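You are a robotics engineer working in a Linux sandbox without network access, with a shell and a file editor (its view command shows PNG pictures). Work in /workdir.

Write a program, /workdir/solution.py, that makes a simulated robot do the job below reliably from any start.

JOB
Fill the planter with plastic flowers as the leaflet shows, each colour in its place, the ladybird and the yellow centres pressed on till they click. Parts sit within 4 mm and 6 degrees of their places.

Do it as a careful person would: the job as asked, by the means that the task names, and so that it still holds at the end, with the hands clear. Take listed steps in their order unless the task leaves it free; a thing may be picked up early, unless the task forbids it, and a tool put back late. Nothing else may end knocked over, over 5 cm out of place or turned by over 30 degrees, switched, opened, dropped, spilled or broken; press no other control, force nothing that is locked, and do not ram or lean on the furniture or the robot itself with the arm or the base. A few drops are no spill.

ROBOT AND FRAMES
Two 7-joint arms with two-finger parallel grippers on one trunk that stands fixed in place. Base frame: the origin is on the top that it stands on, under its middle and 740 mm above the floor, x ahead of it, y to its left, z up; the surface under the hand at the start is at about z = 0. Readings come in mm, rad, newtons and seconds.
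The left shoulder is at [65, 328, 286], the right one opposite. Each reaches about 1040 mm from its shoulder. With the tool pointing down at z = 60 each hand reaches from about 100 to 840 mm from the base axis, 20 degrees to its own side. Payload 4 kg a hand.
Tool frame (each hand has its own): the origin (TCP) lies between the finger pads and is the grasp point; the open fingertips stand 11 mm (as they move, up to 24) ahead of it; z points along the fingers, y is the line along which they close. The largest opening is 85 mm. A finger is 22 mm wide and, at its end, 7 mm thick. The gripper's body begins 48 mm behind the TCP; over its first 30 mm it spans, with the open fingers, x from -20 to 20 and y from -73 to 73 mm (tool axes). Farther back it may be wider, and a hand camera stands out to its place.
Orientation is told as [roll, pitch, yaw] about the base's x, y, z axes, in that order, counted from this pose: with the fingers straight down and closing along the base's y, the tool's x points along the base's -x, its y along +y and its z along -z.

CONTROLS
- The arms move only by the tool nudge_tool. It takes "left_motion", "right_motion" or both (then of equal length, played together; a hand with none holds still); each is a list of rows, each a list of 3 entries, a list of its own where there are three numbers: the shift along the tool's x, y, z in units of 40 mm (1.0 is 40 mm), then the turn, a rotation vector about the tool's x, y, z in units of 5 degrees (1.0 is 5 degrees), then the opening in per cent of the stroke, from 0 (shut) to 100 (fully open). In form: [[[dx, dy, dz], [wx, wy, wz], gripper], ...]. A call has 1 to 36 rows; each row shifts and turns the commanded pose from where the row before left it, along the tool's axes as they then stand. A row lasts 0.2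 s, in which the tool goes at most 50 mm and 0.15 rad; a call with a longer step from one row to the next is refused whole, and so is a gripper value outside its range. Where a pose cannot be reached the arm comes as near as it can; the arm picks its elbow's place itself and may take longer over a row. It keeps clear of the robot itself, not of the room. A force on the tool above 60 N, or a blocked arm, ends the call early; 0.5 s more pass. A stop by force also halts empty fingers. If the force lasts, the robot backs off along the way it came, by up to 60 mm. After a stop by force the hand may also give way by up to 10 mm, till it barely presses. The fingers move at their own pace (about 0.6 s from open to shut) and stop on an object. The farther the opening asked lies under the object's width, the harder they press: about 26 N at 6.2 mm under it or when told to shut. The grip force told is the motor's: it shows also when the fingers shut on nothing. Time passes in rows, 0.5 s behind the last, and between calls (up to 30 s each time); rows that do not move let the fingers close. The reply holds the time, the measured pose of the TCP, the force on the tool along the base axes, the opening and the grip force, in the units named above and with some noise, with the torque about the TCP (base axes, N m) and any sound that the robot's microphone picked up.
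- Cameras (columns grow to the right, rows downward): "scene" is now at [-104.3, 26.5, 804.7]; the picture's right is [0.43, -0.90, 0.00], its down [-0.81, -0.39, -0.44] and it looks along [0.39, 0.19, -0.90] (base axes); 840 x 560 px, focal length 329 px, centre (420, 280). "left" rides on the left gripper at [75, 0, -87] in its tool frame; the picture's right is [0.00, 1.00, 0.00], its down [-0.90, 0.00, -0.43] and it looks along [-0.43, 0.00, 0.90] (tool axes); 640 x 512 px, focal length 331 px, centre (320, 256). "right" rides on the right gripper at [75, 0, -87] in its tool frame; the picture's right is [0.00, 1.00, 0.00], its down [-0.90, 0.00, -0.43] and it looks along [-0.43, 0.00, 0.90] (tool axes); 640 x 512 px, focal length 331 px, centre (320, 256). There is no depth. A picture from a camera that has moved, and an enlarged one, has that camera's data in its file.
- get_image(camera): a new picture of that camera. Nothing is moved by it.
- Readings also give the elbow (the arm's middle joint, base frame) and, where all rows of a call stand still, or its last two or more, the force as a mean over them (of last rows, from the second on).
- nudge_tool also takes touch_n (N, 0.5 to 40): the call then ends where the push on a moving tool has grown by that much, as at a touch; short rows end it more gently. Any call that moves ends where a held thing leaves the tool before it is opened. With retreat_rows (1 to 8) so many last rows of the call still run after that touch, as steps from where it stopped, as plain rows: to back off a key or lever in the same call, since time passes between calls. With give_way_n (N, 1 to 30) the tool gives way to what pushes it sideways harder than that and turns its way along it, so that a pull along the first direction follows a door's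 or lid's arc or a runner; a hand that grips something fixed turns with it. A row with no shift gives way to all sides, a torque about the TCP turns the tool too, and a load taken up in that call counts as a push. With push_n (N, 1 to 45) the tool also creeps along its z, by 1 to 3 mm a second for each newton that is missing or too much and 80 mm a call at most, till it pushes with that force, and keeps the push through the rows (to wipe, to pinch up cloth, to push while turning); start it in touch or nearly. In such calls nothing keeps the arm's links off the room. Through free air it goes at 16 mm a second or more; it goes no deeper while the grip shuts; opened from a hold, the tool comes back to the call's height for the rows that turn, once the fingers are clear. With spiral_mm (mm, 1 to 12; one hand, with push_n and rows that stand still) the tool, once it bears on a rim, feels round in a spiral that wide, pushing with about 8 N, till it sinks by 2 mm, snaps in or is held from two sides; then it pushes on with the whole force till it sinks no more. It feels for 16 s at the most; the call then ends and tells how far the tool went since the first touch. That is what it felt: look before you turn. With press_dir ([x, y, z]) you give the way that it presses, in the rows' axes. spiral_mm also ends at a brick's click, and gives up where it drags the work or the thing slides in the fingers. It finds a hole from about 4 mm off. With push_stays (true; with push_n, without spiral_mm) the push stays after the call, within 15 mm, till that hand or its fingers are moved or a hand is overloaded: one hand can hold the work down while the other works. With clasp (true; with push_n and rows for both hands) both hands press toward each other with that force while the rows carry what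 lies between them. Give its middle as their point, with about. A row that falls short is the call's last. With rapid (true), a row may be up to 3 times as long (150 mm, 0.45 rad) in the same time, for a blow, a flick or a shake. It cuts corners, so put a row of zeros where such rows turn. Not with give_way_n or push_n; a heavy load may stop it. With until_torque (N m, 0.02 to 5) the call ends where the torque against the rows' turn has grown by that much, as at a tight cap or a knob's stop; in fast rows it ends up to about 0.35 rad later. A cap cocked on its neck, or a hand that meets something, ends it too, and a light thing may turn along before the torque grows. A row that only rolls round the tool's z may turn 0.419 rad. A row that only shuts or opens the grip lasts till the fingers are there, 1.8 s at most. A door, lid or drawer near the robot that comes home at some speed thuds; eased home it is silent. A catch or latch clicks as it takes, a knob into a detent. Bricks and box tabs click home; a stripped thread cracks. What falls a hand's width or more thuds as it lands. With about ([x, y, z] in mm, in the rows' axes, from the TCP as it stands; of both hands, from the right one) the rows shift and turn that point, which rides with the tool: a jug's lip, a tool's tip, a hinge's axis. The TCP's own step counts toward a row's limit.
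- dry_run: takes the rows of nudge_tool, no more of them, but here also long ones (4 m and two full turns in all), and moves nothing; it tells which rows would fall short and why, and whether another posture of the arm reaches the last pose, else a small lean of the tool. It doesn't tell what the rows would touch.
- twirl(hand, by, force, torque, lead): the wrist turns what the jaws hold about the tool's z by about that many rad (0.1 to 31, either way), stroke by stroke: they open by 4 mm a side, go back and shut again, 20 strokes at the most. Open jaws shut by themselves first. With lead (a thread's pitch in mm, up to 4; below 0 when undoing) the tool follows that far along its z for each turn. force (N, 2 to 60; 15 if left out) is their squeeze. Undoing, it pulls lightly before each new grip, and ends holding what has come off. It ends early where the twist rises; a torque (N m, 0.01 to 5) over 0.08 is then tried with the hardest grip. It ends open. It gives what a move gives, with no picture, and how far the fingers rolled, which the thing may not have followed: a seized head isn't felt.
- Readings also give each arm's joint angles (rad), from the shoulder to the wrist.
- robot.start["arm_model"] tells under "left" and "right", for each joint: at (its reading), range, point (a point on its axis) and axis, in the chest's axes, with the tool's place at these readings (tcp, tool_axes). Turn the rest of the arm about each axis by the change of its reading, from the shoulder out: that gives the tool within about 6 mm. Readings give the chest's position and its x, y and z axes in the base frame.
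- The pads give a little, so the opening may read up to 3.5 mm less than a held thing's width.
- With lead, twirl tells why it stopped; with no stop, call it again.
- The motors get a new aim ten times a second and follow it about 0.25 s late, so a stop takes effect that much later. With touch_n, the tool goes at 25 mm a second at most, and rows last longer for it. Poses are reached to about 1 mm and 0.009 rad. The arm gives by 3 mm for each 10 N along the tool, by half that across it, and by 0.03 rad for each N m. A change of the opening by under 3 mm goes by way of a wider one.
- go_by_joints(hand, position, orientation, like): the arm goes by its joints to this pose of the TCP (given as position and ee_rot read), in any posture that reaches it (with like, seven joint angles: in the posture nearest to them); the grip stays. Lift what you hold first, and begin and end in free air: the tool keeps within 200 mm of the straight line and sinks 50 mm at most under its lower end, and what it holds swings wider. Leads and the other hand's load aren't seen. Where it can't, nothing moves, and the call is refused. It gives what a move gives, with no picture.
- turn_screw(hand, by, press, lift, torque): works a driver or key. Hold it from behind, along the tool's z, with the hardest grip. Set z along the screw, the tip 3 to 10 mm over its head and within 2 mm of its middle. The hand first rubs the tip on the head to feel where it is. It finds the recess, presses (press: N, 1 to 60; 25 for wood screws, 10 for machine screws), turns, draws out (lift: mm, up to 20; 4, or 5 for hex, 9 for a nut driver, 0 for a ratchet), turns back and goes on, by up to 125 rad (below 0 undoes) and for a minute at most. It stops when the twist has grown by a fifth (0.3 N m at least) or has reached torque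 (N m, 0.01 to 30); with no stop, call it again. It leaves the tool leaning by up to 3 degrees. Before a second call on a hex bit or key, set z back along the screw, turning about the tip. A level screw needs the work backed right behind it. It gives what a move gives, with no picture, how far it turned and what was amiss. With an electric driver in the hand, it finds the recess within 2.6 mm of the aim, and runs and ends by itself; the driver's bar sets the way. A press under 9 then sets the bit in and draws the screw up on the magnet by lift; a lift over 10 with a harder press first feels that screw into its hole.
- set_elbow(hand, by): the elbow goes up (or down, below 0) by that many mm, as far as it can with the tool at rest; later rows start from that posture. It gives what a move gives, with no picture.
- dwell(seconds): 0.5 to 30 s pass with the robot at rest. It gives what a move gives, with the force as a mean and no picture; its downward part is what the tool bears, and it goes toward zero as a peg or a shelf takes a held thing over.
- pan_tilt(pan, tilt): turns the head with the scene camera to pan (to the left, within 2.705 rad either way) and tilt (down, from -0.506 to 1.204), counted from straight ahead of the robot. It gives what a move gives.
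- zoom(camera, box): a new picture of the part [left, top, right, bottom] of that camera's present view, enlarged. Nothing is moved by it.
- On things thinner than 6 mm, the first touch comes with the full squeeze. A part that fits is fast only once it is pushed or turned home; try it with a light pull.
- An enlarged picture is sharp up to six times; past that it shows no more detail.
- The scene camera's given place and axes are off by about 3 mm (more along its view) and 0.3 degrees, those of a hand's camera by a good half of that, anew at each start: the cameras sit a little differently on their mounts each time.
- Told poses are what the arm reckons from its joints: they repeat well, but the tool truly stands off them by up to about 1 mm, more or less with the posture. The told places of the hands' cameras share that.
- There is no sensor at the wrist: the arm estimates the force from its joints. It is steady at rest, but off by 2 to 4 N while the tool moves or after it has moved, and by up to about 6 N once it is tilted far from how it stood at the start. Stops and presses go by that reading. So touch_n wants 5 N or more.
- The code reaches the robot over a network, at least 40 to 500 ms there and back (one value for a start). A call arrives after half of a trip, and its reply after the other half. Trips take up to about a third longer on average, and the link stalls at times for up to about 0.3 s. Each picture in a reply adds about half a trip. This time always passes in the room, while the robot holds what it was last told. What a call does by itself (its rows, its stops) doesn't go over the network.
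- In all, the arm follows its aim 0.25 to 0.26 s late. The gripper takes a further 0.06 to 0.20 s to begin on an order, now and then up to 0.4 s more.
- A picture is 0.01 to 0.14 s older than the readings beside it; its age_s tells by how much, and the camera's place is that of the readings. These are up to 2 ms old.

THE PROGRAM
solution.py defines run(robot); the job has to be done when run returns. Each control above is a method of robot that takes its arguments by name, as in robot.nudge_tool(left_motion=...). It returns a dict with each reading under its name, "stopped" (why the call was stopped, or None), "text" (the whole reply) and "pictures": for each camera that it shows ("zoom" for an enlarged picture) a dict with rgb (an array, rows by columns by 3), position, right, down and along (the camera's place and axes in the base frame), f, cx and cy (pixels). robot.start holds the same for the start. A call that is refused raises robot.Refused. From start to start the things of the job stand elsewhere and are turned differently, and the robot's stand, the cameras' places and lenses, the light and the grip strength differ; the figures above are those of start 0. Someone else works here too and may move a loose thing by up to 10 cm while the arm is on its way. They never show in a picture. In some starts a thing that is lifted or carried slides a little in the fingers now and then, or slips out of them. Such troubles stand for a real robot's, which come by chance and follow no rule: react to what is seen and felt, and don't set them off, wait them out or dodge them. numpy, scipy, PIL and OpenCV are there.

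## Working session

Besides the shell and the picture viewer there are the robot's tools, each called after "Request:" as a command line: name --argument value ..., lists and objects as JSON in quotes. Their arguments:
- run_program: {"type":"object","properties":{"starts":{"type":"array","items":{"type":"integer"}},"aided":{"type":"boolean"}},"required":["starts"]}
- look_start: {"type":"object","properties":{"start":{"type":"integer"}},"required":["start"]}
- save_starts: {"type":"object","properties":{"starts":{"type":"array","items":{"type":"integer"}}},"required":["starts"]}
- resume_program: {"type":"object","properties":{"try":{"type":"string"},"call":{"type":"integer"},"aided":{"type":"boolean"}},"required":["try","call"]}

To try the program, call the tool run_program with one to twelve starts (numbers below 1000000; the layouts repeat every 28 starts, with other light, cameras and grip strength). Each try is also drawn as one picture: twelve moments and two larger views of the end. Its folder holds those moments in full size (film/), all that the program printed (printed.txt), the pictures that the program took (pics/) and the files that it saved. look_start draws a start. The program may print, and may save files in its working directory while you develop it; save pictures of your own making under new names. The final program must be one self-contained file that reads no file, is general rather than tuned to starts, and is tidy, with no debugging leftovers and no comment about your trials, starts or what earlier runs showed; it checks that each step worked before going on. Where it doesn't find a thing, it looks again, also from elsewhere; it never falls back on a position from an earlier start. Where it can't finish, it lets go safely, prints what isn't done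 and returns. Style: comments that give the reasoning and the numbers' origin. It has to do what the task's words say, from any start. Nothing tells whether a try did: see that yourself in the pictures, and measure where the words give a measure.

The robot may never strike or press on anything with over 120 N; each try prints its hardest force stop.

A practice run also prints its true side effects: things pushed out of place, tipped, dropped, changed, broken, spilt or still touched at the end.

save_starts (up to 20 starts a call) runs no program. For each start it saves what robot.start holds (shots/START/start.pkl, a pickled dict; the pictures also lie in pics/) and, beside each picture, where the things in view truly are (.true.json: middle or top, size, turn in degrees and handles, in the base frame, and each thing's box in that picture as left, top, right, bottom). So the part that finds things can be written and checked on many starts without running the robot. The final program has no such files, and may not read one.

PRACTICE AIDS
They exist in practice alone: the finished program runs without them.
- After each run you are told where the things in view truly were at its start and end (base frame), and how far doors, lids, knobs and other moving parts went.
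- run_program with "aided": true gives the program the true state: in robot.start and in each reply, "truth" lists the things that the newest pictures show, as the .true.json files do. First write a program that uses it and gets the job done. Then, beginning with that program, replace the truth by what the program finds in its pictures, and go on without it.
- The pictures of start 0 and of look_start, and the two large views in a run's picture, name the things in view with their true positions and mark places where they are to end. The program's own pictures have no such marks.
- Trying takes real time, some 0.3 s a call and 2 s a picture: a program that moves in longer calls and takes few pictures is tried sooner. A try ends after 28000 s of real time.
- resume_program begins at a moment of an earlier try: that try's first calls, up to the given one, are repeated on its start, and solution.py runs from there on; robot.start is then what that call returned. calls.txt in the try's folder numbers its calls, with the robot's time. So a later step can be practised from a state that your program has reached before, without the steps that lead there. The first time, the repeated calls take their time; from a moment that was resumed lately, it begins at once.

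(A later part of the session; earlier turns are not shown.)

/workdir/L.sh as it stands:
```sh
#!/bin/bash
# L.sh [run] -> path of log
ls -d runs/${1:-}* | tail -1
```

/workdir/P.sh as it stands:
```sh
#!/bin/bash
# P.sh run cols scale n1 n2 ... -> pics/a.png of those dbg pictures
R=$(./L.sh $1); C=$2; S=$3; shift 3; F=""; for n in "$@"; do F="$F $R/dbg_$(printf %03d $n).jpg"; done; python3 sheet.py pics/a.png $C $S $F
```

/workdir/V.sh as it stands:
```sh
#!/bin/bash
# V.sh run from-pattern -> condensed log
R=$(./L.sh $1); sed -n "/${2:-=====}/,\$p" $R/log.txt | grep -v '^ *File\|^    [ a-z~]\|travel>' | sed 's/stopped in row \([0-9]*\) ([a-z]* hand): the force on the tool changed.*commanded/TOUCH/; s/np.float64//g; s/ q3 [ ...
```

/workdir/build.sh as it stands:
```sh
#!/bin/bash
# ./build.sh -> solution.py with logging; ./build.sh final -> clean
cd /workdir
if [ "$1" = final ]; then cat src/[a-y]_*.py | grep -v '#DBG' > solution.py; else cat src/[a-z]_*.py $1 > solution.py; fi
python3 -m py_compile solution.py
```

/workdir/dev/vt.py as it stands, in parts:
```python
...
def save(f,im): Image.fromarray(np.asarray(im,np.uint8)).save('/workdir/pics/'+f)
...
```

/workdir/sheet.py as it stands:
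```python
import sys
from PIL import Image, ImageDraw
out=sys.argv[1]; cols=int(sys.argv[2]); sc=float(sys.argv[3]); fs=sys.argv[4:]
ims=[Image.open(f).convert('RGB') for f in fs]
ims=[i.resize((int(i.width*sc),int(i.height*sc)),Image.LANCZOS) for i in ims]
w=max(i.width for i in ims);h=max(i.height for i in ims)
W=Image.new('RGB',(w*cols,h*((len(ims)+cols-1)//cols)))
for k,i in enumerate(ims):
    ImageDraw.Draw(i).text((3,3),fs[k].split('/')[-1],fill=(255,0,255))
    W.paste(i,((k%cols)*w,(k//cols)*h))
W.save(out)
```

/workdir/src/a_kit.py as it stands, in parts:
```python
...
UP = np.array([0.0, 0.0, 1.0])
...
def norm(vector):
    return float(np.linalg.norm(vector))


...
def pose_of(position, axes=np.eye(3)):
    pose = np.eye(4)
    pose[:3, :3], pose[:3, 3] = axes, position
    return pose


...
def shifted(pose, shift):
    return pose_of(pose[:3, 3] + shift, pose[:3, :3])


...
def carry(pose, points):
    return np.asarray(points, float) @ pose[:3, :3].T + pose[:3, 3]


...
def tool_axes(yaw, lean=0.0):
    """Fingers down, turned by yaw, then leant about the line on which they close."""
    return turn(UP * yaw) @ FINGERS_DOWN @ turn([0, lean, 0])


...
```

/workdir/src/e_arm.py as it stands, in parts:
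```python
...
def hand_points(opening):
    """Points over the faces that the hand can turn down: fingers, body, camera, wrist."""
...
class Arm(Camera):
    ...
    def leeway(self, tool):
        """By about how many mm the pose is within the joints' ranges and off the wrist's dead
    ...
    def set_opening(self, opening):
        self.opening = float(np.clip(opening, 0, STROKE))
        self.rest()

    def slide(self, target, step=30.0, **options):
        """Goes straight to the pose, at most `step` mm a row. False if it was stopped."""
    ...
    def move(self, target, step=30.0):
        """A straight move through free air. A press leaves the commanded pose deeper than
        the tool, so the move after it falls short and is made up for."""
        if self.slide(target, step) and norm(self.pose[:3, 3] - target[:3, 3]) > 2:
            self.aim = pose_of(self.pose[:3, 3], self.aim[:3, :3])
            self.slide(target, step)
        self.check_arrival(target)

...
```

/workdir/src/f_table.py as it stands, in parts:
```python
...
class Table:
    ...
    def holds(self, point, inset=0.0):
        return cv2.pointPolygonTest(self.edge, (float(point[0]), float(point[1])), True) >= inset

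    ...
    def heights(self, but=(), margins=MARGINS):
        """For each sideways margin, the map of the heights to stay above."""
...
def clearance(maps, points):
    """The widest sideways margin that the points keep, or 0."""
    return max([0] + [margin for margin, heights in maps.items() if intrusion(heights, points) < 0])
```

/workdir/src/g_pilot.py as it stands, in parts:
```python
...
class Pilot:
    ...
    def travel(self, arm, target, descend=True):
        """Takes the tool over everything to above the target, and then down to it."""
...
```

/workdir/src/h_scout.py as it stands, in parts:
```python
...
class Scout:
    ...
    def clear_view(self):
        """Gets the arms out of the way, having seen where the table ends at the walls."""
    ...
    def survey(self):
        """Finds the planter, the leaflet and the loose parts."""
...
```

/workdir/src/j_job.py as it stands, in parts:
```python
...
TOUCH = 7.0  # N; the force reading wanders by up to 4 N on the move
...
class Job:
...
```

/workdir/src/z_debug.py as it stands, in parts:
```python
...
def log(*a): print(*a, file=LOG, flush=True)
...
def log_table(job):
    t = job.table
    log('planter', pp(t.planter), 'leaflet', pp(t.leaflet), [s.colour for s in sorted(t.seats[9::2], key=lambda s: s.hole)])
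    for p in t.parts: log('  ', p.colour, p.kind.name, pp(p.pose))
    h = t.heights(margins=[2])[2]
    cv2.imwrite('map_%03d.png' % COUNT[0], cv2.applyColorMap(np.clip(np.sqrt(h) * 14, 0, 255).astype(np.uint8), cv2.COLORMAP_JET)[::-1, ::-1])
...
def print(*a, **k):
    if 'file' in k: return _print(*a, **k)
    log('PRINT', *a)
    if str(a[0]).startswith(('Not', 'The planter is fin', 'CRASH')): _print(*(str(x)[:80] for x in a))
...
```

```bash
cd /workdir && grep -B4 'fingers met something' runs/019_start5/log.txt | grep -v '^--' | sed 's/stopped in row \([0-9]*\) ([a-z]* hand): the force on the tool changed.*commanded/TOUCH \1/' | cut -c1-170 | head -60; grep choose runs/019_start5/log.txt | tail -14
```

```text
  . r 1080.7 work_through>attempt>grasp>travel>swing [176.4, -239.9, 236.6] [-0.002, 0.874, -1.033] F [0.3, 0.7, 0.5] w 18.0 0.2 q3 0.005  
  . r 1097.9 work_through>attempt>grasp>travel>swing [195.4, -234.6, 96.7] [0.019, 1.305, -1.541] F [-0.7, 0.4, -0.3] w 18.0 0.1 q3 0.023  
  . r 1099.1 grasp>travel>move [195.4, -233.9, 46.8] [-0.003, 1.314, -1.564] F [-1.9, 0.9, 2.0] w 18.0 0.0 q3 0.009  
  . r 1101.0 work_through>attempt>grasp [194.8, -234.9, 29.8] [-0.005, 1.309, -1.567] F [-0.1, -0.2, 0.2] w 18.0 0.1 q3 0.002 TOUCH 6 pose now l 
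PRINT The green tall stem of flower 5: the fingers met something.
  . r 1167.3 work_through>attempt>grasp>travel>swing [176.4, -239.9, 236.5] [0.0, 0.88, -1.033] F [0.2, -0.9, -0.1] w 18.0 0.0 q3 0.016  
  . r 1184.5 work_through>attempt>grasp>travel>swing [194.8, -234.5, 97.0] [-0.007, 1.314, -1.569] F [0.5, -0.1, -1.2] w 18.0 0.0 q3 0.016  
  . r 1185.7 grasp>travel>move [194.9, -233.8, 47.0] [-0.009, 1.318, -1.571] F [-1.0, 1.0, 0.5] w 18.0 0.1 q3 0.002  
  . r 1187.5 work_through>attempt>grasp [194.5, -233.9, 30.0] [-0.007, 1.311, -1.569] F [1.0, 0.6, -0.7] w 18.0 0.1 q3 0.005 TOUCH 5 pose now l 
PRINT The green tall stem of flower 5: the fingers met something.
  . r 1253.8 work_through>attempt>grasp>travel>swing [176.2, -240.3, 237.4] [0.001, 0.874, -1.03] F [0.5, 0.3, -0.2] w 18.4 0.0 q3 0.056  
  . r 1271.0 work_through>attempt>grasp>travel>swing [195.3, -235.0, 97.6] [0.024, 1.311, -1.536] F [0.1, 0.7, -0.9] w 18.4 0.1 q3 0.019  
  . r 1272.2 grasp>travel>move [195.1, -234.0, 47.3] [-0.018, 1.311, -1.583] F [0.5, 1.8, 0.8] w 18.4 0.2 q3 0.005  
  . r 1274.1 work_through>attempt>grasp [194.7, -234.2, 29.4] [-0.016, 1.306, -1.58] F [-0.2, 1.1, -0.3] w 18.4 0.0 q3 0.007 TOUCH 6 pose now l 
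PRINT The green tall stem of flower 5: the fingers met something.
  . r 1341.1 work_through>attempt>grasp>travel>swing [176.6, -240.1, 236.7] [0.001, 0.874, -1.03] F [0.5, -0.5, 1.7] w 17.6 0.0 q3 0.019  
  . r 1358.3 work_through>attempt>grasp>travel>swing [195.3, -235.1, 97.2] [0.014, 1.309, -1.546] F [-0.6, 0.2, 0.6] w 17.6 0.1 q3 0.024  
  . r 1359.5 grasp>travel>move [195.4, -234.4, 47.3] [0.015, 1.313, -1.545] F [-0.3, 0.3, 1.3] w 17.6 0.0 q3 0.007  
  . r 1361.4 work_through>attempt>grasp [195.0, -234.3, 29.7] [0.014, 1.309, -1.548] F [-0.3, 1.0, -0.5] w 17.6 0.0 q3 0.009 TOUCH 6 pose now l 
PRINT The green tall stem of flower 5: the fingers met something.
  . r 1428.3 work_through>attempt>grasp>travel>swing [176.3, -240.8, 236.9] [0.005, 0.871, -1.026] F [0.2, -0.6, 1.0] w 18.0 0.0 q3 0.03  
  . r 1445.5 work_through>attempt>grasp>travel>swing [194.9, -234.7, 97.1] [0.01, 1.309, -1.552] F [-0.4, 0.4, -0.2] w 18.0 0.0 q3 0.019  
  . r 1446.7 grasp>travel>move [194.7, -234.4, 47.2] [0.01, 1.312, -1.551] F [0.3, 1.1, 1.6] w 18.0 0.1 q3 0.003  
  . r 1448.6 work_through>attempt>grasp [194.9, -233.8, 29.7] [0.009, 1.307, -1.553] F [0.1, -0.1, -0.8] w 18.0 0.1 q3 0.005 TOUCH 6 pose now l 
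PRINT The green tall stem of flower 5: the fingers met something.
  . r 1515.0 work_through>attempt>grasp>travel>swing [176.3, -239.8, 236.6] [-0.003, 0.871, -1.035] F [0.6, -0.6, 0.4] w 18.0 0.0 q3 0.003  
  . r 1532.2 work_through>attempt>grasp>travel>swing [195.2, -234.5, 97.4] [0.003, 1.312, -1.564] F [-0.9, 0.1, -0.1] w 18.0 0.0 q3 0.016  
  . r 1533.3 grasp>travel>move [195.1, -233.9, 47.5] [0.0, 1.312, -1.565] F [-0.1, 0.5, 2.1] w 18.0 0.0 q3 0.003  
  . r 1535.2 work_through>attempt>grasp [194.9, -234.4, 29.4] [-0.003, 1.306, -1.567] F [0.1, -0.8, -0.7] w 18.0 0.1 q3 0.01 TOUCH 6 pose now l 
PRINT The green tall stem of flower 5: the fingers met something.
  . r 1601.3 work_through>attempt>grasp>travel>swing [176.2, -240.2, 236.2] [0.001, 0.878, -1.033] F [0.5, -0.7, 0.4] w 18.4 0.1 q3 0.023  
  . r 1618.5 work_through>attempt>grasp>travel>swing [195.3, -234.6, 97.2] [-0.005, 1.309, -1.569] F [-0.7, 0.5, -0.3] w 18.4 0.1 q3 0.024  
  . r 1619.6 grasp>travel>move [195.2, -233.8, 47.2] [-0.005, 1.312, -1.569] F [-0.1, 1.5, 0.3] w 18.4 0.1 q3 0.003  
  . r 1621.5 work_through>attempt>grasp [194.9, -234.7, 29.6] [-0.005, 1.307, -1.569] F [0.1, 0.3, 0.6] w 18.4 0.0 q3 0.007 TOUCH 6 pose now l 
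PRINT The green tall stem of flower 5: the fingers met something.
  . r 1690.3 work_through>attempt>grasp>travel>swing [176.0, -239.9, 236.8] [-0.002, 0.876, -1.033] F [1.1, 0.0, 0.7] w 17.6 0.0 q3 -0.002  
  . r 1707.5 work_through>attempt>grasp>travel>swing [195.1, -233.7, 97.0] [0.018, 1.312, -1.548] F [-0.1, 0.3, 1.3] w 17.6 0.0 q3 0.019  
  . r 1708.7 grasp>travel>move [194.9, -234.0, 46.7] [0.014, 1.311, -1.552] F [-0.4, 0.8, 0.0] w 17.6 0.1 q3 0.003  
  . r 1710.7 work_through>attempt>grasp [194.7, -234.3, 29.7] [0.011, 1.306, -1.553] F [0.8, -0.1, -0.8] w 17.6 0.0 q3 0.005 TOUCH 6 pose now l 
PRINT The green tall stem of flower 5: the fingers met something.
  . r 1777.1 work_through>attempt>grasp>travel>swing [176.2, -240.2, 237.0] [0.0, 0.878, -1.033] F [0.5, 0.1, 0.1] w 18.0 0.0 q3 0.014  
  . r 1794.3 work_through>attempt>grasp>travel>swing [195.3, -234.6, 97.0] [0.002, 1.307, -1.562] F [-0.3, 0.0, -0.7] w 18.0 0.1 q3 0.023  
  . r 1795.5 grasp>travel>move [195.0, -233.8, 47.3] [0.001, 1.313, -1.56] F [-0.1, 0.6, 1.0] w 18.0 0.1 q3 0.005  
  . r 1797.4 work_through>attempt>grasp [195.3, -234.4, 29.9] [0.0, 1.307, -1.562] F [-0.3, 0.8, 0.4] w 18.0 0.1 q3 0.009 TOUCH 6 pose now l 
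PRINT The green tall stem of flower 5: the fingers met something.
choose left [-58.   0.] cost 0.1
choose left [-49.   0.] cost 0.1
choose right [-7.  0.] cost 0.0
choose right [-38.   0.] cost 0.0
choose right [ 15. -30.] cost 103.1
choose right [146.  75.] cost 10.3
choose right [146.  75.] cost 16.3
choose right [146.  75.] cost 22.3
choose right [146.  75.] cost 28.3
choose right [146.  75.] cost 34.3
choose right [146.  75.] cost 40.3
choose right [146.  75.] cost 45.3
choose right [146.  75.] cost 51.2
choose right [146.  75.] cost 57.3
```

View /workdir/runs/019_start5/film.png

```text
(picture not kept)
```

```bash
cd /workdir && ls runs/019_start5/film; python3 - <<'EOF'
from PIL import Image
import glob
fs=sorted(glob.glob('runs/019_start5/film/*'))
a=Image.open(fs[10]); print(a.size)
w,h=a.size
A=a.crop((int(w*.5),0,int(w*.95),int(h*.7))).resize((900,930),Image.LANCZOS)
b=Image.open(fs[0]).crop((int(w*.2),int(h*.05),int(w*.6),int(h*.55))).resize((900,750),Image.LANCZOS)
W=Image.new('RGB',(1800,930)); W.paste(A,(0,0)); W.paste(b,(900,0)); W.resize((1400,723)).save('pics/a.png')
EOF
```

```text
00_0s.png
01_42s.png
02_101s.png
03_193s.png
04_309s.png
05_478s.png
06_696s.png
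07_863s.png
08_1064s.png
09_1385s.png
10_1730s.png
11_1837s.png
(640, 400)
```

View /workdir/pics/a.png

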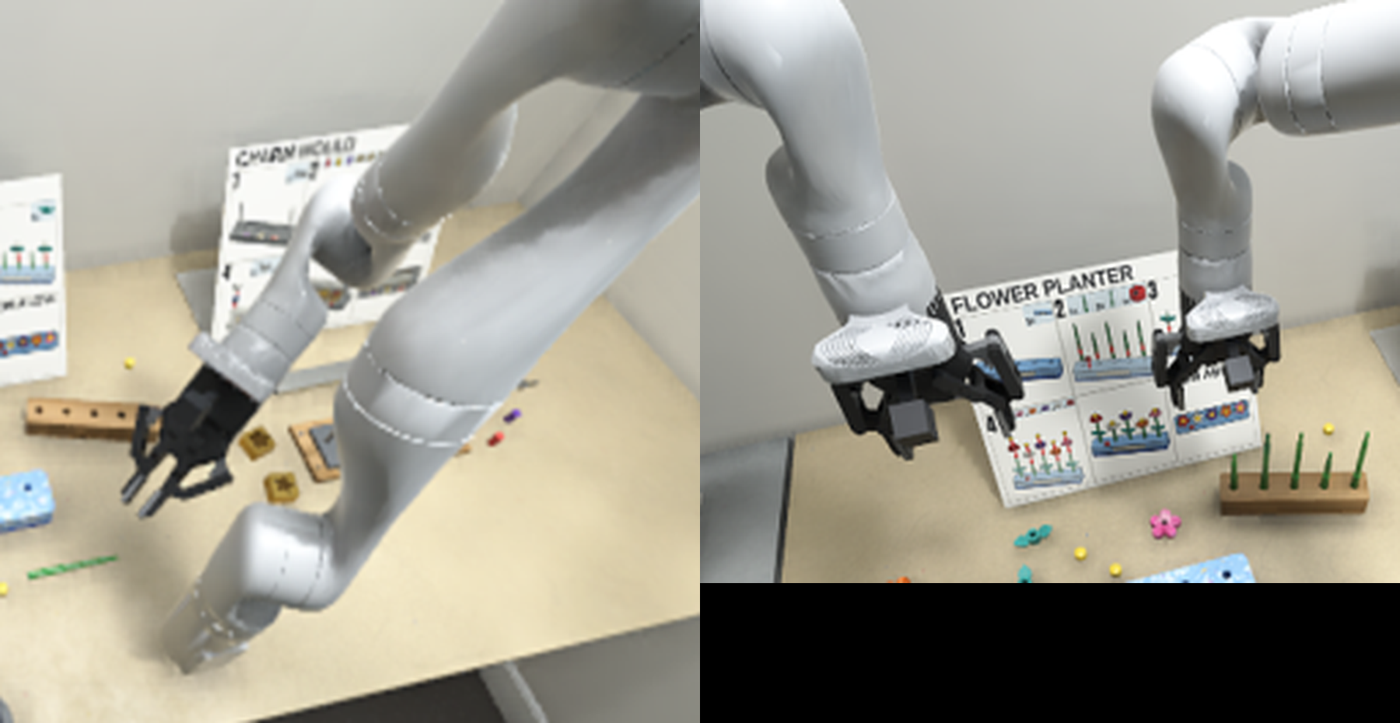

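```bash
cd /workdir && for s in 5 6; do grep -A12 'choose.* \(52\|60\|68\|75\)\.\]' runs/019_start$s/log.txt | grep 'choose\|grasp \[\|PRINT\|^grip' | cut -c1-150 | head -12; done; ls runs/019_start5/map*; python3 - <<'EOF'
import cv2,glob,numpy as np
f=sorted(glob.glob('runs/019_start5/map*'))[-1]
m=cv2.imread(f)[::-1,::-1]
lut=cv2.applyColorMap(np.arange(256,dtype=np.uint8)[None],cv2.COLORMAP_JET)[0].astype(int)
def h(x,y):
    c=m[int((x+300)/2),int((y+1100)/2)].astype(int); return round((np.abs(lut-c).sum(1).argmin()/14)**2)
for x in range(260,130,-15): print(x,[h(x,y) for y in range(-280,-640,-20)])
EOF
```

```text
choose right [146.  75.] cost 10.3
  . r 1101.0 work_through>attempt>grasp [194.8, -234.9, 29.8] [-0.005, 1.309, -1.567] F [-0.1, -0.2, 0.2] w 18.0 0.1 q3 0.002 stopped in row 6 (right 
PRINT The green tall stem of flower 5: the fingers met something.
choose right [146.  75.] cost 16.3
  . r 1187.5 work_through>attempt>grasp [194.5, -233.9, 30.0] [-0.007, 1.311, -1.569] F [1.0, 0.6, -0.7] w 18.0 0.1 q3 0.005 stopped in row 5 (right h
PRINT The green tall stem of flower 5: the fingers met something.
choose right [146.  75.] cost 22.3
  . r 1274.1 work_through>attempt>grasp [194.7, -234.2, 29.4] [-0.016, 1.306, -1.58] F [-0.2, 1.1, -0.3] w 18.4 0.0 q3 0.007 stopped in row 6 (right h
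PRINT The green tall stem of flower 5: the fingers met something.
choose right [146.  75.] cost 28.3
  . r 1361.4 work_through>attempt>grasp [195.0, -234.3, 29.7] [0.014, 1.309, -1.548] F [-0.3, 1.0, -0.5] w 17.6 0.0 q3 0.009 stopped in row 6 (right h
PRINT The green tall stem of flower 5: the fingers met something.
choose right [-82.  68.] cost 101.4
  . r 243.3 work_through>attempt>grasp [454.5, 226.1, 21.0] [0.0, 1.185, 3.103] F [1.0, -4.0, 4.9] w 29.7 0.0 q3 0.084  
grip [-1.87  0.   17.26] 20.9
runs/019_start5/map_024.png
runs/019_start5/map_124.png
260 [0, 0, 0, 0, 0, 0, 0, 0, 0, 0, 0, 0, 0, 54, 34, 20, 0, 34]
245 [0, 0, 0, 0, 0, 0, 0, 0, 0, 0, 0, 0, 0, 54, 34, 20, 0, 0]
230 [0, 0, 0, 0, 0, 0, 0, 0, 0, 0, 0, 0, 0, 34, 34, 20, 0, 0]
215 [0, 0, 0, 0, 0, 0, 0, 0, 0, 0, 0, 0, 0, 0, 0, 0, 0, 0]
200 [0, 0, 0, 0, 0, 0, 0, 0, 0, 0, 0, 0, 0, 0, 0, 0, 0, 0]
185 [0, 0, 0, 0, 0, 0, 0, 0, 0, 0, 0, 0, 0, 0, 0, 0, 0, 0]
170 [0, 0, 0, 0, 0, 0, 0, 0, 0, 0, 0, 0, 0, 0, 0, 0, 0, 0]
155 [0, 0, 0, 0, 0, 0, 0, 0, 0, 0, 0, 0, 0, 0, 0, 0, 0, 0]
140 [0, 0, 0, 0, 0, 0, 0, 0, 0, 0, 0, 0, 0, 0, 0, 0, 0, 0]
```

```bash
cd /workdir && ./V.sh 019_start6 '=====' | grep -v '^  \. ' | awk '/EXPERIMENT drop 7/,/===== teal leaf collar of flower 5 4/' | grep -v 'hold\|in hand\|sight\|planter\|^grip' | cut -c1-130 | head -50; cat > exp/lean.py <<'EOF'

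def run(robot):
    job = Job(robot); job.scout.clear_view(); arm = job.arms[1]
    p = np.array([130., -130, 0]); 
    for yaw, p, leans in [(math.radians(-90), np.array([330., -1000, 0]), []), (math.radians(180), np.array([520., -130, 0]), [])]: pass
    job.scout.survey(); log_table(job)
    maps = job.table.heights()
    for lean in (45, 55, 62, 68, 72, 76, 82, 88, -30, -40, -46, -52, -60):
        opts = []
        for p in job.table.ground[::10, ::10].reshape(-1, 3):
            if not job.table.holds(p, 100): continue
            for yaw in np.arange(8) * math.pi / 4:
                t = pose_of(p + UP * 50, tool_axes(yaw, math.radians(lean)))
                if min(arm.leeway(shifted(t, UP * z)) for z in (-35, 80)) > 15:
                    pts = carry(t, hand_points(18)); pts[:, 2] = np.maximum(pts[:, 2] - 70, 1)
                    if clearance(maps, pts) == 20: opts.append((norm(t[:3] / [1, 1, 1, 200] - arm.pose[:3] / [1, 1, 1, 200]), t))
        t = min(opts, key=lambda o: o[0])[1]
        arm.set_opening(18)
        try:
            job.pilot.travel(arm, shifted(t, UP * 30))
            arm.slide(shifted(t, UP * -40), 3.0, touch_n=TOUCH)
            log('PRINT lean', lean, arm.pose[:3, 3], arm.stopped is not None, 'model', 50 - carry(t, hand_points(18))[:, 2].min())
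            arm.move(shifted(t, UP * 60))
        except Setback as e: log('PRINT', lean, e)
EOF
./build.sh exp/lean.py
```

```text
PRINT EXPERIMENT drop 7 0 1
PRINT The teal leaf collar of flower 3: experiment.
===== teal leaf collar of flower 3 2 cpu 98 real 739
DROPPED [259.82  45.62 182.35] yaw -7.7 tilt 0.0
   fallen [((0.95), 0, 40), ((0.91), 180, 40), ((0.91), 90, 40), ((0.77), 90, 40), ((0.62), 144, 34)]
#136 scan lost leaf collar [231.13  32.71  40.  ] yaw 144.4 tilt 0.0 share 0.00
   fallen [((0.75), 90, 40), ((0.72), 180, 40), ((0.71), 0, 40), ((0.64), 90, 40), ((0.59), 175, 40)]
#137 scan lost leaf collar [258.18  13.51  65.02] yaw 85.9 tilt 90.0 share 0.00
choose left [32. 15.] cost 6.0
#143 tip tall stem [275.35  27.37  12.  ] yaw 0.0 tilt 0.0 share 1.00
lowered: short 66.0  touch [0.1 0.2]
lowered: short 66.1  touch [0.8 0.2]
lowered: short -1.0   [-0.3 -0.4]
#145 placed leaf collar [276.11  27.01  70.17] yaw -7.7 tilt 0.0 share 0.87
   off [0.75 0.52 0.17] yaw 0.3 tilt 0.0 trust 0.87
===== red ladybird 6 cpu 105 real 819
#147 placed ladybird [182.08   8.61  40.13] yaw -96.1 tilt 0.0 share 0.99
   off [0.04 0.36 0.13] yaw 2.0 tilt 0.0 trust 0.99
===== teal leaf collar of flower 1 2 cpu 106 real 828
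#150 placed leaf collar [156.1   43.64  69.52] yaw -8.1 tilt 0.0 share 1.00
   off [-0.76  0.46 -0.48] yaw -0.0 tilt 0.0 trust 1.00
===== teal leaf collar of flower 5 1 cpu 107 real 836
   fallen [((1.45), 0, 40), ((1.34), 180, 40), ((1.21), 172, 41), ((0.83), 90, 40), ((0.73), 153, 31)]
#151 scan lost leaf collar [248.47  23.32  40.  ] yaw 143.7 tilt 0.0 share 0.86
   fallen [((0.56), 180, 40), ((0.51), 90, 40), ((0.5), 90, 40), ((0.5), 0, 40), ((0.29), 9, 61)]
#152 examine leaf collar [250.87  23.95  54.  ] yaw 13.3 tilt 180.0 share 0.00
#153 examine leaf collar [250.87  23.95  54.  ] yaw 13.3 tilt 180.0 share 0.00
   fallen [((1.48), 0, 40), ((1.26), 2, 39), ((1.23), 144, 41), ((1.2), 180, 40), ((1.04), 24, 40)]
#154 scan lost leaf collar [245.94  22.77  40.  ] yaw 144.1 tilt 0.0 share 0.97
PRINT The teal leaf collar of flower 5: it is no longer where it was seen.
===== teal leaf collar of flower 5 2 cpu 116 real 875
   fallen [((0.57), 0, 40), ((0.53), 180, 40), ((0.53), 90, 40), ((0.53), 90, 40), ((0.18), 154, 58)]
#155 examine leaf collar [253.3  24.1  40. ] yaw 12.2 tilt 0.0 share 0.00
#156 examine leaf collar [253.3  24.1  40. ] yaw 12.2 tilt 0.0 share 0.00
PRINT The teal leaf collar of flower 5: it is no longer where it was seen.
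===== teal leaf collar of flower 5 3 cpu 120 real 892
   fallen [((0.7), 180, 40), ((0.69), 90, 40), ((0.65), 0, 40), ((0.53), 90, 40), ((0.4), 145, 35)]
#157 scan lost leaf collar [260.55  12.52  54.  ] yaw 142.4 tilt 180.0 share 0.00
lookout left [200.35 111.34 340.  ]
   fallen [((0.78), 180, 40), ((0.77), 0, 40), ((0.72), 90, 40), ((0.68), 90, 40), ((0.54), 5, 39)]
#158 scan lost leaf collar [232.73  32.36  54.  ] yaw 143.4 tilt 180.0 share 0.00
   fallen [((0.77), 180, 40), ((0.77), 0, 40), ((0.62), 90, 40), ((0.57), 90, 40), ((0.48), 175, 39)]
#159 scan lost leaf collar [260.33  12.06  40.  ] yaw 95.5 tilt 0.0 share 0.00
lookout right [ 428.72 -128.52  340.  ]
lookout left [200.35 548.91 340.  ]
lookout right [ 200.61 -548.66  340.  ]
lookout right [ 200.61 -111.09  340.  ]
   fallen [((0.87), 0, 40), ((0.78), 180, 40), ((0.65), 90, 40), ((0.59), 90, 40), ((0.56), 174, 37)]
#160 scan lost leaf collar [242.59  33.41  40.  ] yaw 4.4 tilt 0.0 share 0.35
   fallen [((0.68), 0, 40), ((0.63), 180, 40), ((0.52), 90, 40), ((0.48), 90, 40), ((0.43), 5, 39)]
```

Request:
run_program --starts '[3]' --aided true

```text
start 3: the program crashed; ended at 140 s after 84 calls; force stops 0; side effects: none; picture: runs/020_start3/film.png
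truly, at the start (base frame, mm): marbled planter middle [162.0, 118.0, 24.0], turned -97.0 degrees; tall stem middle [500.0, -209.0, 78.0], turned -90.0 degrees; flower head middle [356.0, 323.0, 6.0], turned -115.0 degrees; leaf collar middle [261.0, 445.0, 7.0], turned 162.0 degrees; short stem middle [500.0, -301.0, 58.0], turned -90.0 degrees; flower head middle [610.0, 315.0, 6.0], turned 26.0 degrees; tall stem middle [500.0, -255.0, 78.0], turned -90.0 degrees; flower head middle [484.0, 403.0, 6.0], turned -30.0 degrees; leaf collar middle [280.0, 38.0, 7.0], turned -169.0 degrees; short stem middle [500.0, -163.0, 58.0], turned -90.0 degrees; flower head middle [271.0, 259.0, 6.0], turned 175.0 degrees; tall stem middle [500.0, -347.0, 78.0], turned -90.0 degrees; flower head middle [326.0, 153.0, 6.0], turned -116.0 degrees; leaf collar middle [593.0, 409.0, 7.0], turned -42.0 degrees; flower centre middle [476.0, -72.0, 7.0], turned -20.0 degrees; flower centre middle [340.0, -198.0, 7.0], turned -63.0 degrees
truly, at the end (base frame, mm): marbled planter middle [162.0, 118.0, 24.0], turned -97.0 degrees; tall stem middle [500.0, -209.0, 78.0], turned -90.0 degrees; flower head middle [356.0, 323.0, 6.0], turned -115.0 degrees; leaf collar middle [261.0, 445.0, 7.0], turned 162.0 degrees; short stem middle [500.0, -301.0, 58.0], turned -90.0 degrees; flower head middle [610.0, 315.0, 6.0], turned 26.0 degrees; tall stem middle [500.0, -255.0, 78.0], turned -90.0 degrees; flower head middle [484.0, 403.0, 6.0], turned -30.0 degrees; leaf collar middle [280.0, 38.0, 7.0], turned -169.0 degrees; short stem middle [500.0, -163.0, 58.0], turned -90.0 degrees; flower head middle [271.0, 259.0, 6.0], turned 175.0 degrees; tall stem middle [500.0, -347.0, 78.0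], turned -90.0 degrees; flower head middle [326.0, 153.0, 6.0], turned -116.0 degrees; leaf collar middle [593.0, 409.0, 7.0], turned -42.0 degrees; flower centre middle [476.0, -72.0, 7.0], turned -20.0 degrees; flower centre middle [340.0, -198.0, 7.0], turned -63.0 degrees
Traceback (most recent call last):
  File "solution.py", line 2161, in run
    t = min(opts, key=lambda o: o[0])[1]
        ~~~^^^^^^^^^^^^^^^^^^^^^^^^^^
ValueError: min() iterable argument is empty
```

```bash
cd /workdir && grep PRINT runs/020_start3/log.txt; ./P.sh 019_start6 3 0.6 136 151 152 153 154 157
```

```text
PRINT lean 45 [  60.3 -939.8   24.3] True model 25.031580054003783
PRINT lean 55 [  60.  -980.3   22.2] True model 23.005937534144437
PRINT lean 62 [  59.3 -939.9   20.4] True model 21.167529653423934
PRINT lean 68 [ 540.1 -980.5   20. ] True model 19.339423279582913
PRINT lean 72 [ 580.5 -980.3   24.2] True model 18.001636341995404
```

View /workdir/pics/a.png

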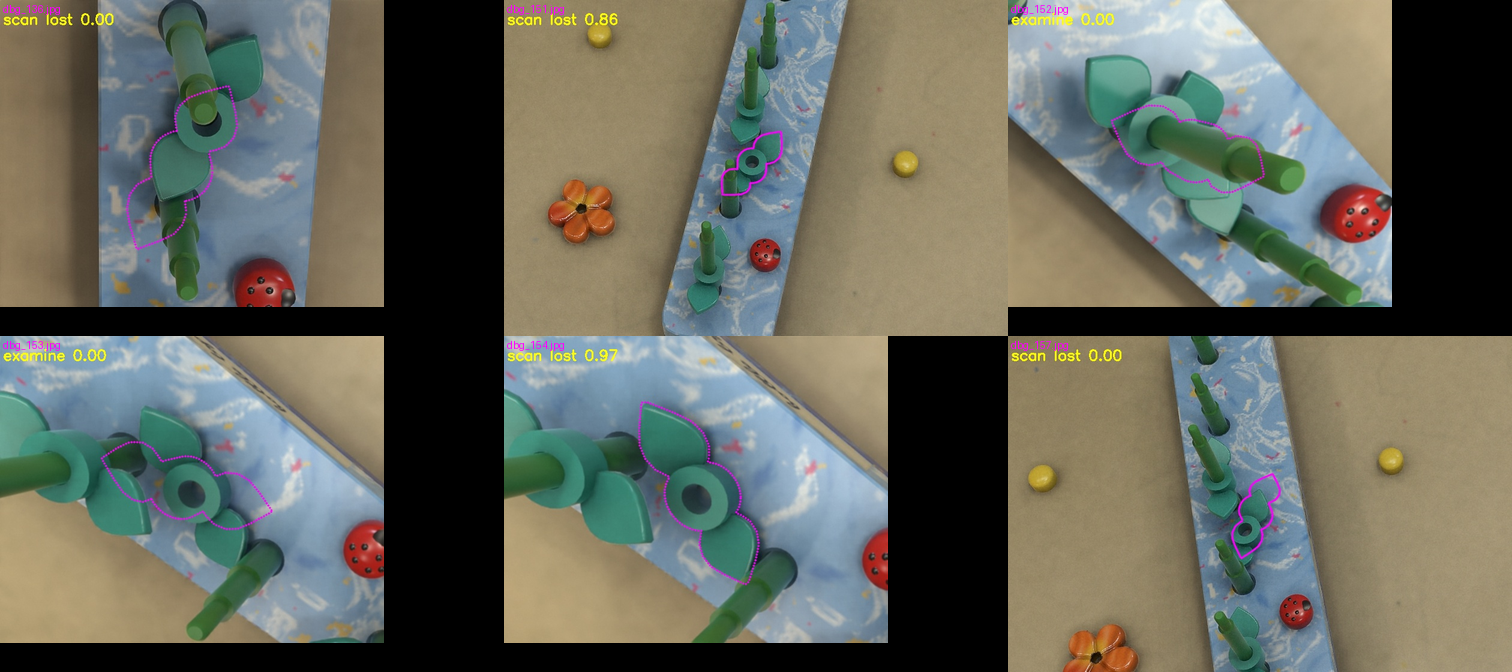

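```bash
cd /workdir && ./V.sh 019_start5 '=====' | grep -v '^  \. ' | awk '/EXPERIMENT drop 2/,/===== green tall stem of flower 1 1/' | grep -v 'hold\|in hand\|planter\|^grip' | cut -c1-110 | uniq | head -60;  ./V.sh 019_start6 '=====' | grep -v '^  \. ' | awk '/EXPERIMENT drop 0/,/===== teal leaf collar of flower 1 1/' | grep -v 'hold\|in hand\|planter\|sight\|hole\|placed\| off\|fallen' | cut -c1-110 | uniq | head -70
```

```text
PRINT EXPERIMENT drop 2 20 0
PRINT The green short stem of flower 4: experiment.
===== green short stem of flower 4 2 cpu 39 real 261
DROPPED [ 429.82 -125.74  148.24] yaw -32.5 tilt 20.1
   fallen [((1.93), 90, 0), ((1.49), 87, -8), ((1.49), 87, -9), ((1.48), 86, -10), ((1.37), 66, -23)]
#62 scan lost short stem [ 401.78 -142.55    6.  ] yaw -147.0 tilt 90.0 share 1.00
   fallen [((1.8), 90, 0), ((1.27), 90, 0), ((1.24), 90, 0), ((1.2), 90, 0), ((1.1), 90, 0)]
#63 examine short stem [ 401.45 -142.2     5.97] yaw -147.1 tilt 90.0 share 0.91
#64 examine short stem [ 401.45 -142.2     5.97] yaw -147.1 tilt 90.0 share 0.91
DRAG left [-1.  5.] [-22.5  -38.97   0.  ]
PRINT The green short stem of flower 4: the fingers could not get at it.
===== red ladybird 3 cpu 45 real 305
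#66 placed ladybird [288.11  70.54  40.21] yaw -178.2 tilt 0.0 share 1.00
   off [-0.46 -0.53  0.21] yaw 2.0 tilt 0.0 trust 1.00
===== green short stem of flower 4 3 cpu 46 real 315
   fallen [((1.95), 90, 0), ((1.63), 92, -2), ((1.6), 92, -3), ((1.42), 87, -7), ((1.33), 101, -10)]
#67 examine short stem [ 393.93 -145.27    5.99] yaw -147.6 tilt 90.0 share 0.99
#68 examine short stem [ 393.93 -145.27    5.99] yaw -147.6 tilt 90.0 share 0.99
PRINT The green short stem of flower 4: it lies where the fingers cannot get at it.
===== green short stem of flower 4 4 cpu 52 real 333
   fallen [((1.52), 90, 0), ((1.22), 90, 0), ((1.2), 90, 0), ((1.13), 90, 0), ((1.1), 89, 0)]
#69 examine short stem [ 396.56 -144.96    6.01] yaw -147.6 tilt 90.0 share 0.71
#70 examine short stem [ 396.56 -144.96    6.01] yaw -147.6 tilt 90.0 share 0.71
PRINT The green short stem of flower 4: it lies where the fingers cannot get at it.
===== green short stem of flower 4 5 cpu 58 real 366
   fallen [((1.53), 90, 0), ((1.21), 90, 0), ((1.16), 89, 0), ((1.13), 89, 0), ((1.11), 90, 0)]
#71 examine short stem [ 396.16 -145.19    6.01] yaw -147.6 tilt 90.0 share 0.72
#72 examine short stem [ 396.16 -145.19    6.01] yaw -147.6 tilt 90.0 share 0.72
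DRAG right [118.  -5.] [ 22.5  -38.97   0.  ]
PRINT The green short stem of flower 4: the fingers could not get at it.
===== green short stem of flower 4 6 cpu 64 real 395
   fallen [((1.9), 90, 0), ((1.73), 91, 0), ((1.4), 96, -6), ((1.34), 84, -12), ((1.21), 110, -20)]
#73 examine short stem [ 398.9  -155.53    6.  ] yaw -147.5 tilt 90.0 share 0.99
#74 examine short stem [ 398.9  -155.53    6.  ] yaw -147.5 tilt 90.0 share 0.99
DRAG right [124.   0.] [ 22.5  -38.97   0.  ]
PRINT The green short stem of flower 4: the fingers could not get at it.
===== green short stem of flower 4 7 cpu 71 real 443
   fallen [((1.96), 90, 0), ((1.8), 90, 0), ((1.54), 94, -4), ((1.41), 85, -10), ((1.32), 103, -16)]
#75 examine short stem [ 407.02 -171.02    6.  ] yaw -147.8 tilt 90.0 share 1.00
#76 examine short stem [ 407.02 -171.02    6.  ] yaw -147.8 tilt 90.0 share 1.00
choose left [-71. -30.] cost 70.7
===== green short stem of flower 4 8 cpu 76 real 480
SET DOWN [ 195.95 -155.87    0.01] yaw -150.0 tilt 0.2 [-109.   60.]
   fallen [((1.73), 0, 0), ((1.46), 0, 1), ((1.43), 0, 2), ((1.39), 1, 2), ((0.47), 90, 0)]
#77 examine short stem [ 195.82 -156.22   -0.  ] yaw 3.1 tilt 0.0 share 0.87
#78 examine short stem [ 195.82 -156.22   -0.  ] yaw 3.1 tilt 0.0 share 0.87
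#79 sight short stem [ 196.18 -155.93   -0.02] yaw 3.1 tilt 0.0 share 0.88
choose left [-58.   0.] cost 0.1
#80 sight short stem [ 195.93 -156.04   -0.11] yaw 3.1 tilt 0.0 share 1.00
#83 hole  [318.82 -79.61  38.4 ] yaw 0.0 tilt 0.0 share 1.00
lowered: short 0.1   [-0.2  0.1]
#85 placed short stem [318.65 -79.21  11.92] yaw -90.1 tilt 0.0 share 1.00
   off [-0.72 -0.18 -0.08] yaw 0.0 tilt 0.0 trust 1.00
===== green tall stem of flower 1 1 cpu 87 real 544
PRINT EXPERIMENT drop 0 80 0
PRINT The red ladybird: experiment.
===== red ladybird 2 cpu 25 real 137
DROPPED [419.33  99.66 203.98] yaw -116.0 tilt 0.0
#50 scan lost ladybird [469.39 224.83  13.  ] yaw 178.7 tilt 180.0 share 1.00
#51 scan white head [ 66.59 302.28  -0.03] yaw -0.7 tilt 0.0 share 0.29
#52 examine ladybird [469.66 225.12  12.97] yaw 177.7 tilt 180.0 share 1.00
#53 examine ladybird [469.66 225.12  12.97] yaw 177.7 tilt 180.0 share 1.00
#54 scan white head [ 64.19 301.41   0.  ] yaw -6.4 tilt 0.0 share 0.18
choose right [-82.  68.] cost 101.4
grip [-1.87  0.   17.26] 20.9
===== red ladybird 3 cpu 32 real 172
SET DOWN [180.  -85.5  10.4] yaw 180.0 tilt 90.0 [ 20. -15.]
#56 examine ladybird [181.81 -83.89  10.39] yaw -87.9 tilt 90.0 share 0.99
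#57 examine ladybird [181.81 -83.89  10.39] yaw -87.9 tilt 90.0 share 0.99
choose left [-10. -40.] cost 64.7
grip [ 2.51  0.   22.4 ] 20.5
===== red ladybird 4 cpu 40 real 226
SET DOWN [180. -92.   0.] yaw -29.9 tilt 0.0 [54. 15.]
#59 examine ladybird [176.98 -89.87   0.01] yaw 6.9 tilt 0.0 share 0.96
#60 examine ladybird [176.98 -89.87   0.01] yaw 6.9 tilt 0.0 share 0.96
choose left [44.  0.] cost 0.3
grip [ 0.    0.   26.68] 20.0
#66 peg  [181.97   8.78  40.  ] yaw 0.0 tilt 0.0 share 1.00
lowered: short 0.4  snap  [-0.7  0.6]
===== green short stem of flower 2 1 cpu 48 real 288
#70 scan white head [ 673.73 -142.4     0.  ] yaw -27.1 tilt 0.0 share 0.00
choose right [-118.   -5.] cost 2.6
grip [ 7.44 -0.   86.56] 8.8
lowered: short -1.1   [-0.1  0.4]
===== green short stem of flower 4 1 cpu 52 real 344
#79 scan white head [ 271.46 -581.89    0.  ] yaw 27.1 tilt 0.0 share 0.00
#80 scan white head [ 263.4  -598.88    0.  ] yaw -15.0 tilt 0.0 share 0.00
#81 scan white head [ 316.09 -554.67    0.  ] yaw -33.1 tilt 0.0 share 0.00
choose right [60.  0.] cost 1.1
grip [-0.29  0.   86.27] 8.8
PRINT EXPERIMENT drop 2 20 0
PRINT The green short stem of flower 4: experiment.
===== green short stem of flower 4 2 cpu 54 real 371
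DROPPED [ 479.76 -178.41  148.47] yaw -41.9 tilt 19.9
#83 scan lost short stem [ 456.16 -208.45    6.  ] yaw -148.7 tilt 90.0 share 1.00
#84 scan white head [ 655.43 -460.16    0.02] yaw 17.9 tilt 0.0 share 0.25
#85 scan white head [ -36.54 -356.03    0.  ] yaw -33.1 tilt 0.0 share 0.00
#86 scan white head [ 329.59 -557.27    0.  ] yaw -33.1 tilt 0.0 share 0.00
#87 examine short stem [ 456.65 -207.99    6.  ] yaw -148.8 tilt 90.0 share 1.00
#88 examine short stem [ 456.65 -207.99    6.  ] yaw -148.8 tilt 90.0 share 1.00
#89 scan white head [ 438.47 -558.32   -0.04] yaw 1.8 tilt 0.0 share 0.54
#90 scan white head [  83.88 -343.47    0.06] yaw -26.6 tilt 0.0 share 0.22
choose left [110.  45.] cost 16.8
grip [45.78  0.   74.36] 8.8
lowered: short 0.8   [ 0.4 -0.6]
===== green tall stem of flower 1 1 cpu 65 real 448
choose right [-101.    0.] cost 0.2
grip [  0.27   0.   111.3 ] 8.8
lowered: short -0.0   [0.1 0.5]
===== green tall stem of flower 3 1 cpu 68 real 495
choose right [10.  0.] cost 0.0
grip [  0.53   0.   111.37] 8.8
lowered: short -0.6   [-0.4  0.7]
===== green tall stem of flower 5 1 cpu 71 real 523
choose right [21.  0.] cost 0.0
grip [  0.06  -0.   111.12] 8.8
PRINT EXPERIMENT drop 5 0 1
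PRINT The green tall stem of flower 5: experiment.
===== green tall stem of flower 5 2 cpu 74 real 542
DROPPED [401.08  44.76 182.18] yaw 52.1 tilt 0.2
#112 scan lost tall stem [405.25 115.43   6.  ] yaw 178.9 tilt 90.0 share 1.00
#113 examine tall stem [405.39 115.89   5.98] yaw 179.0 tilt 90.0 share 1.00
#114 examine tall stem [405.39 115.89   5.98] yaw 179.0 tilt 90.0 share 1.00
choose right [-89.  45.] cost 13.9
```

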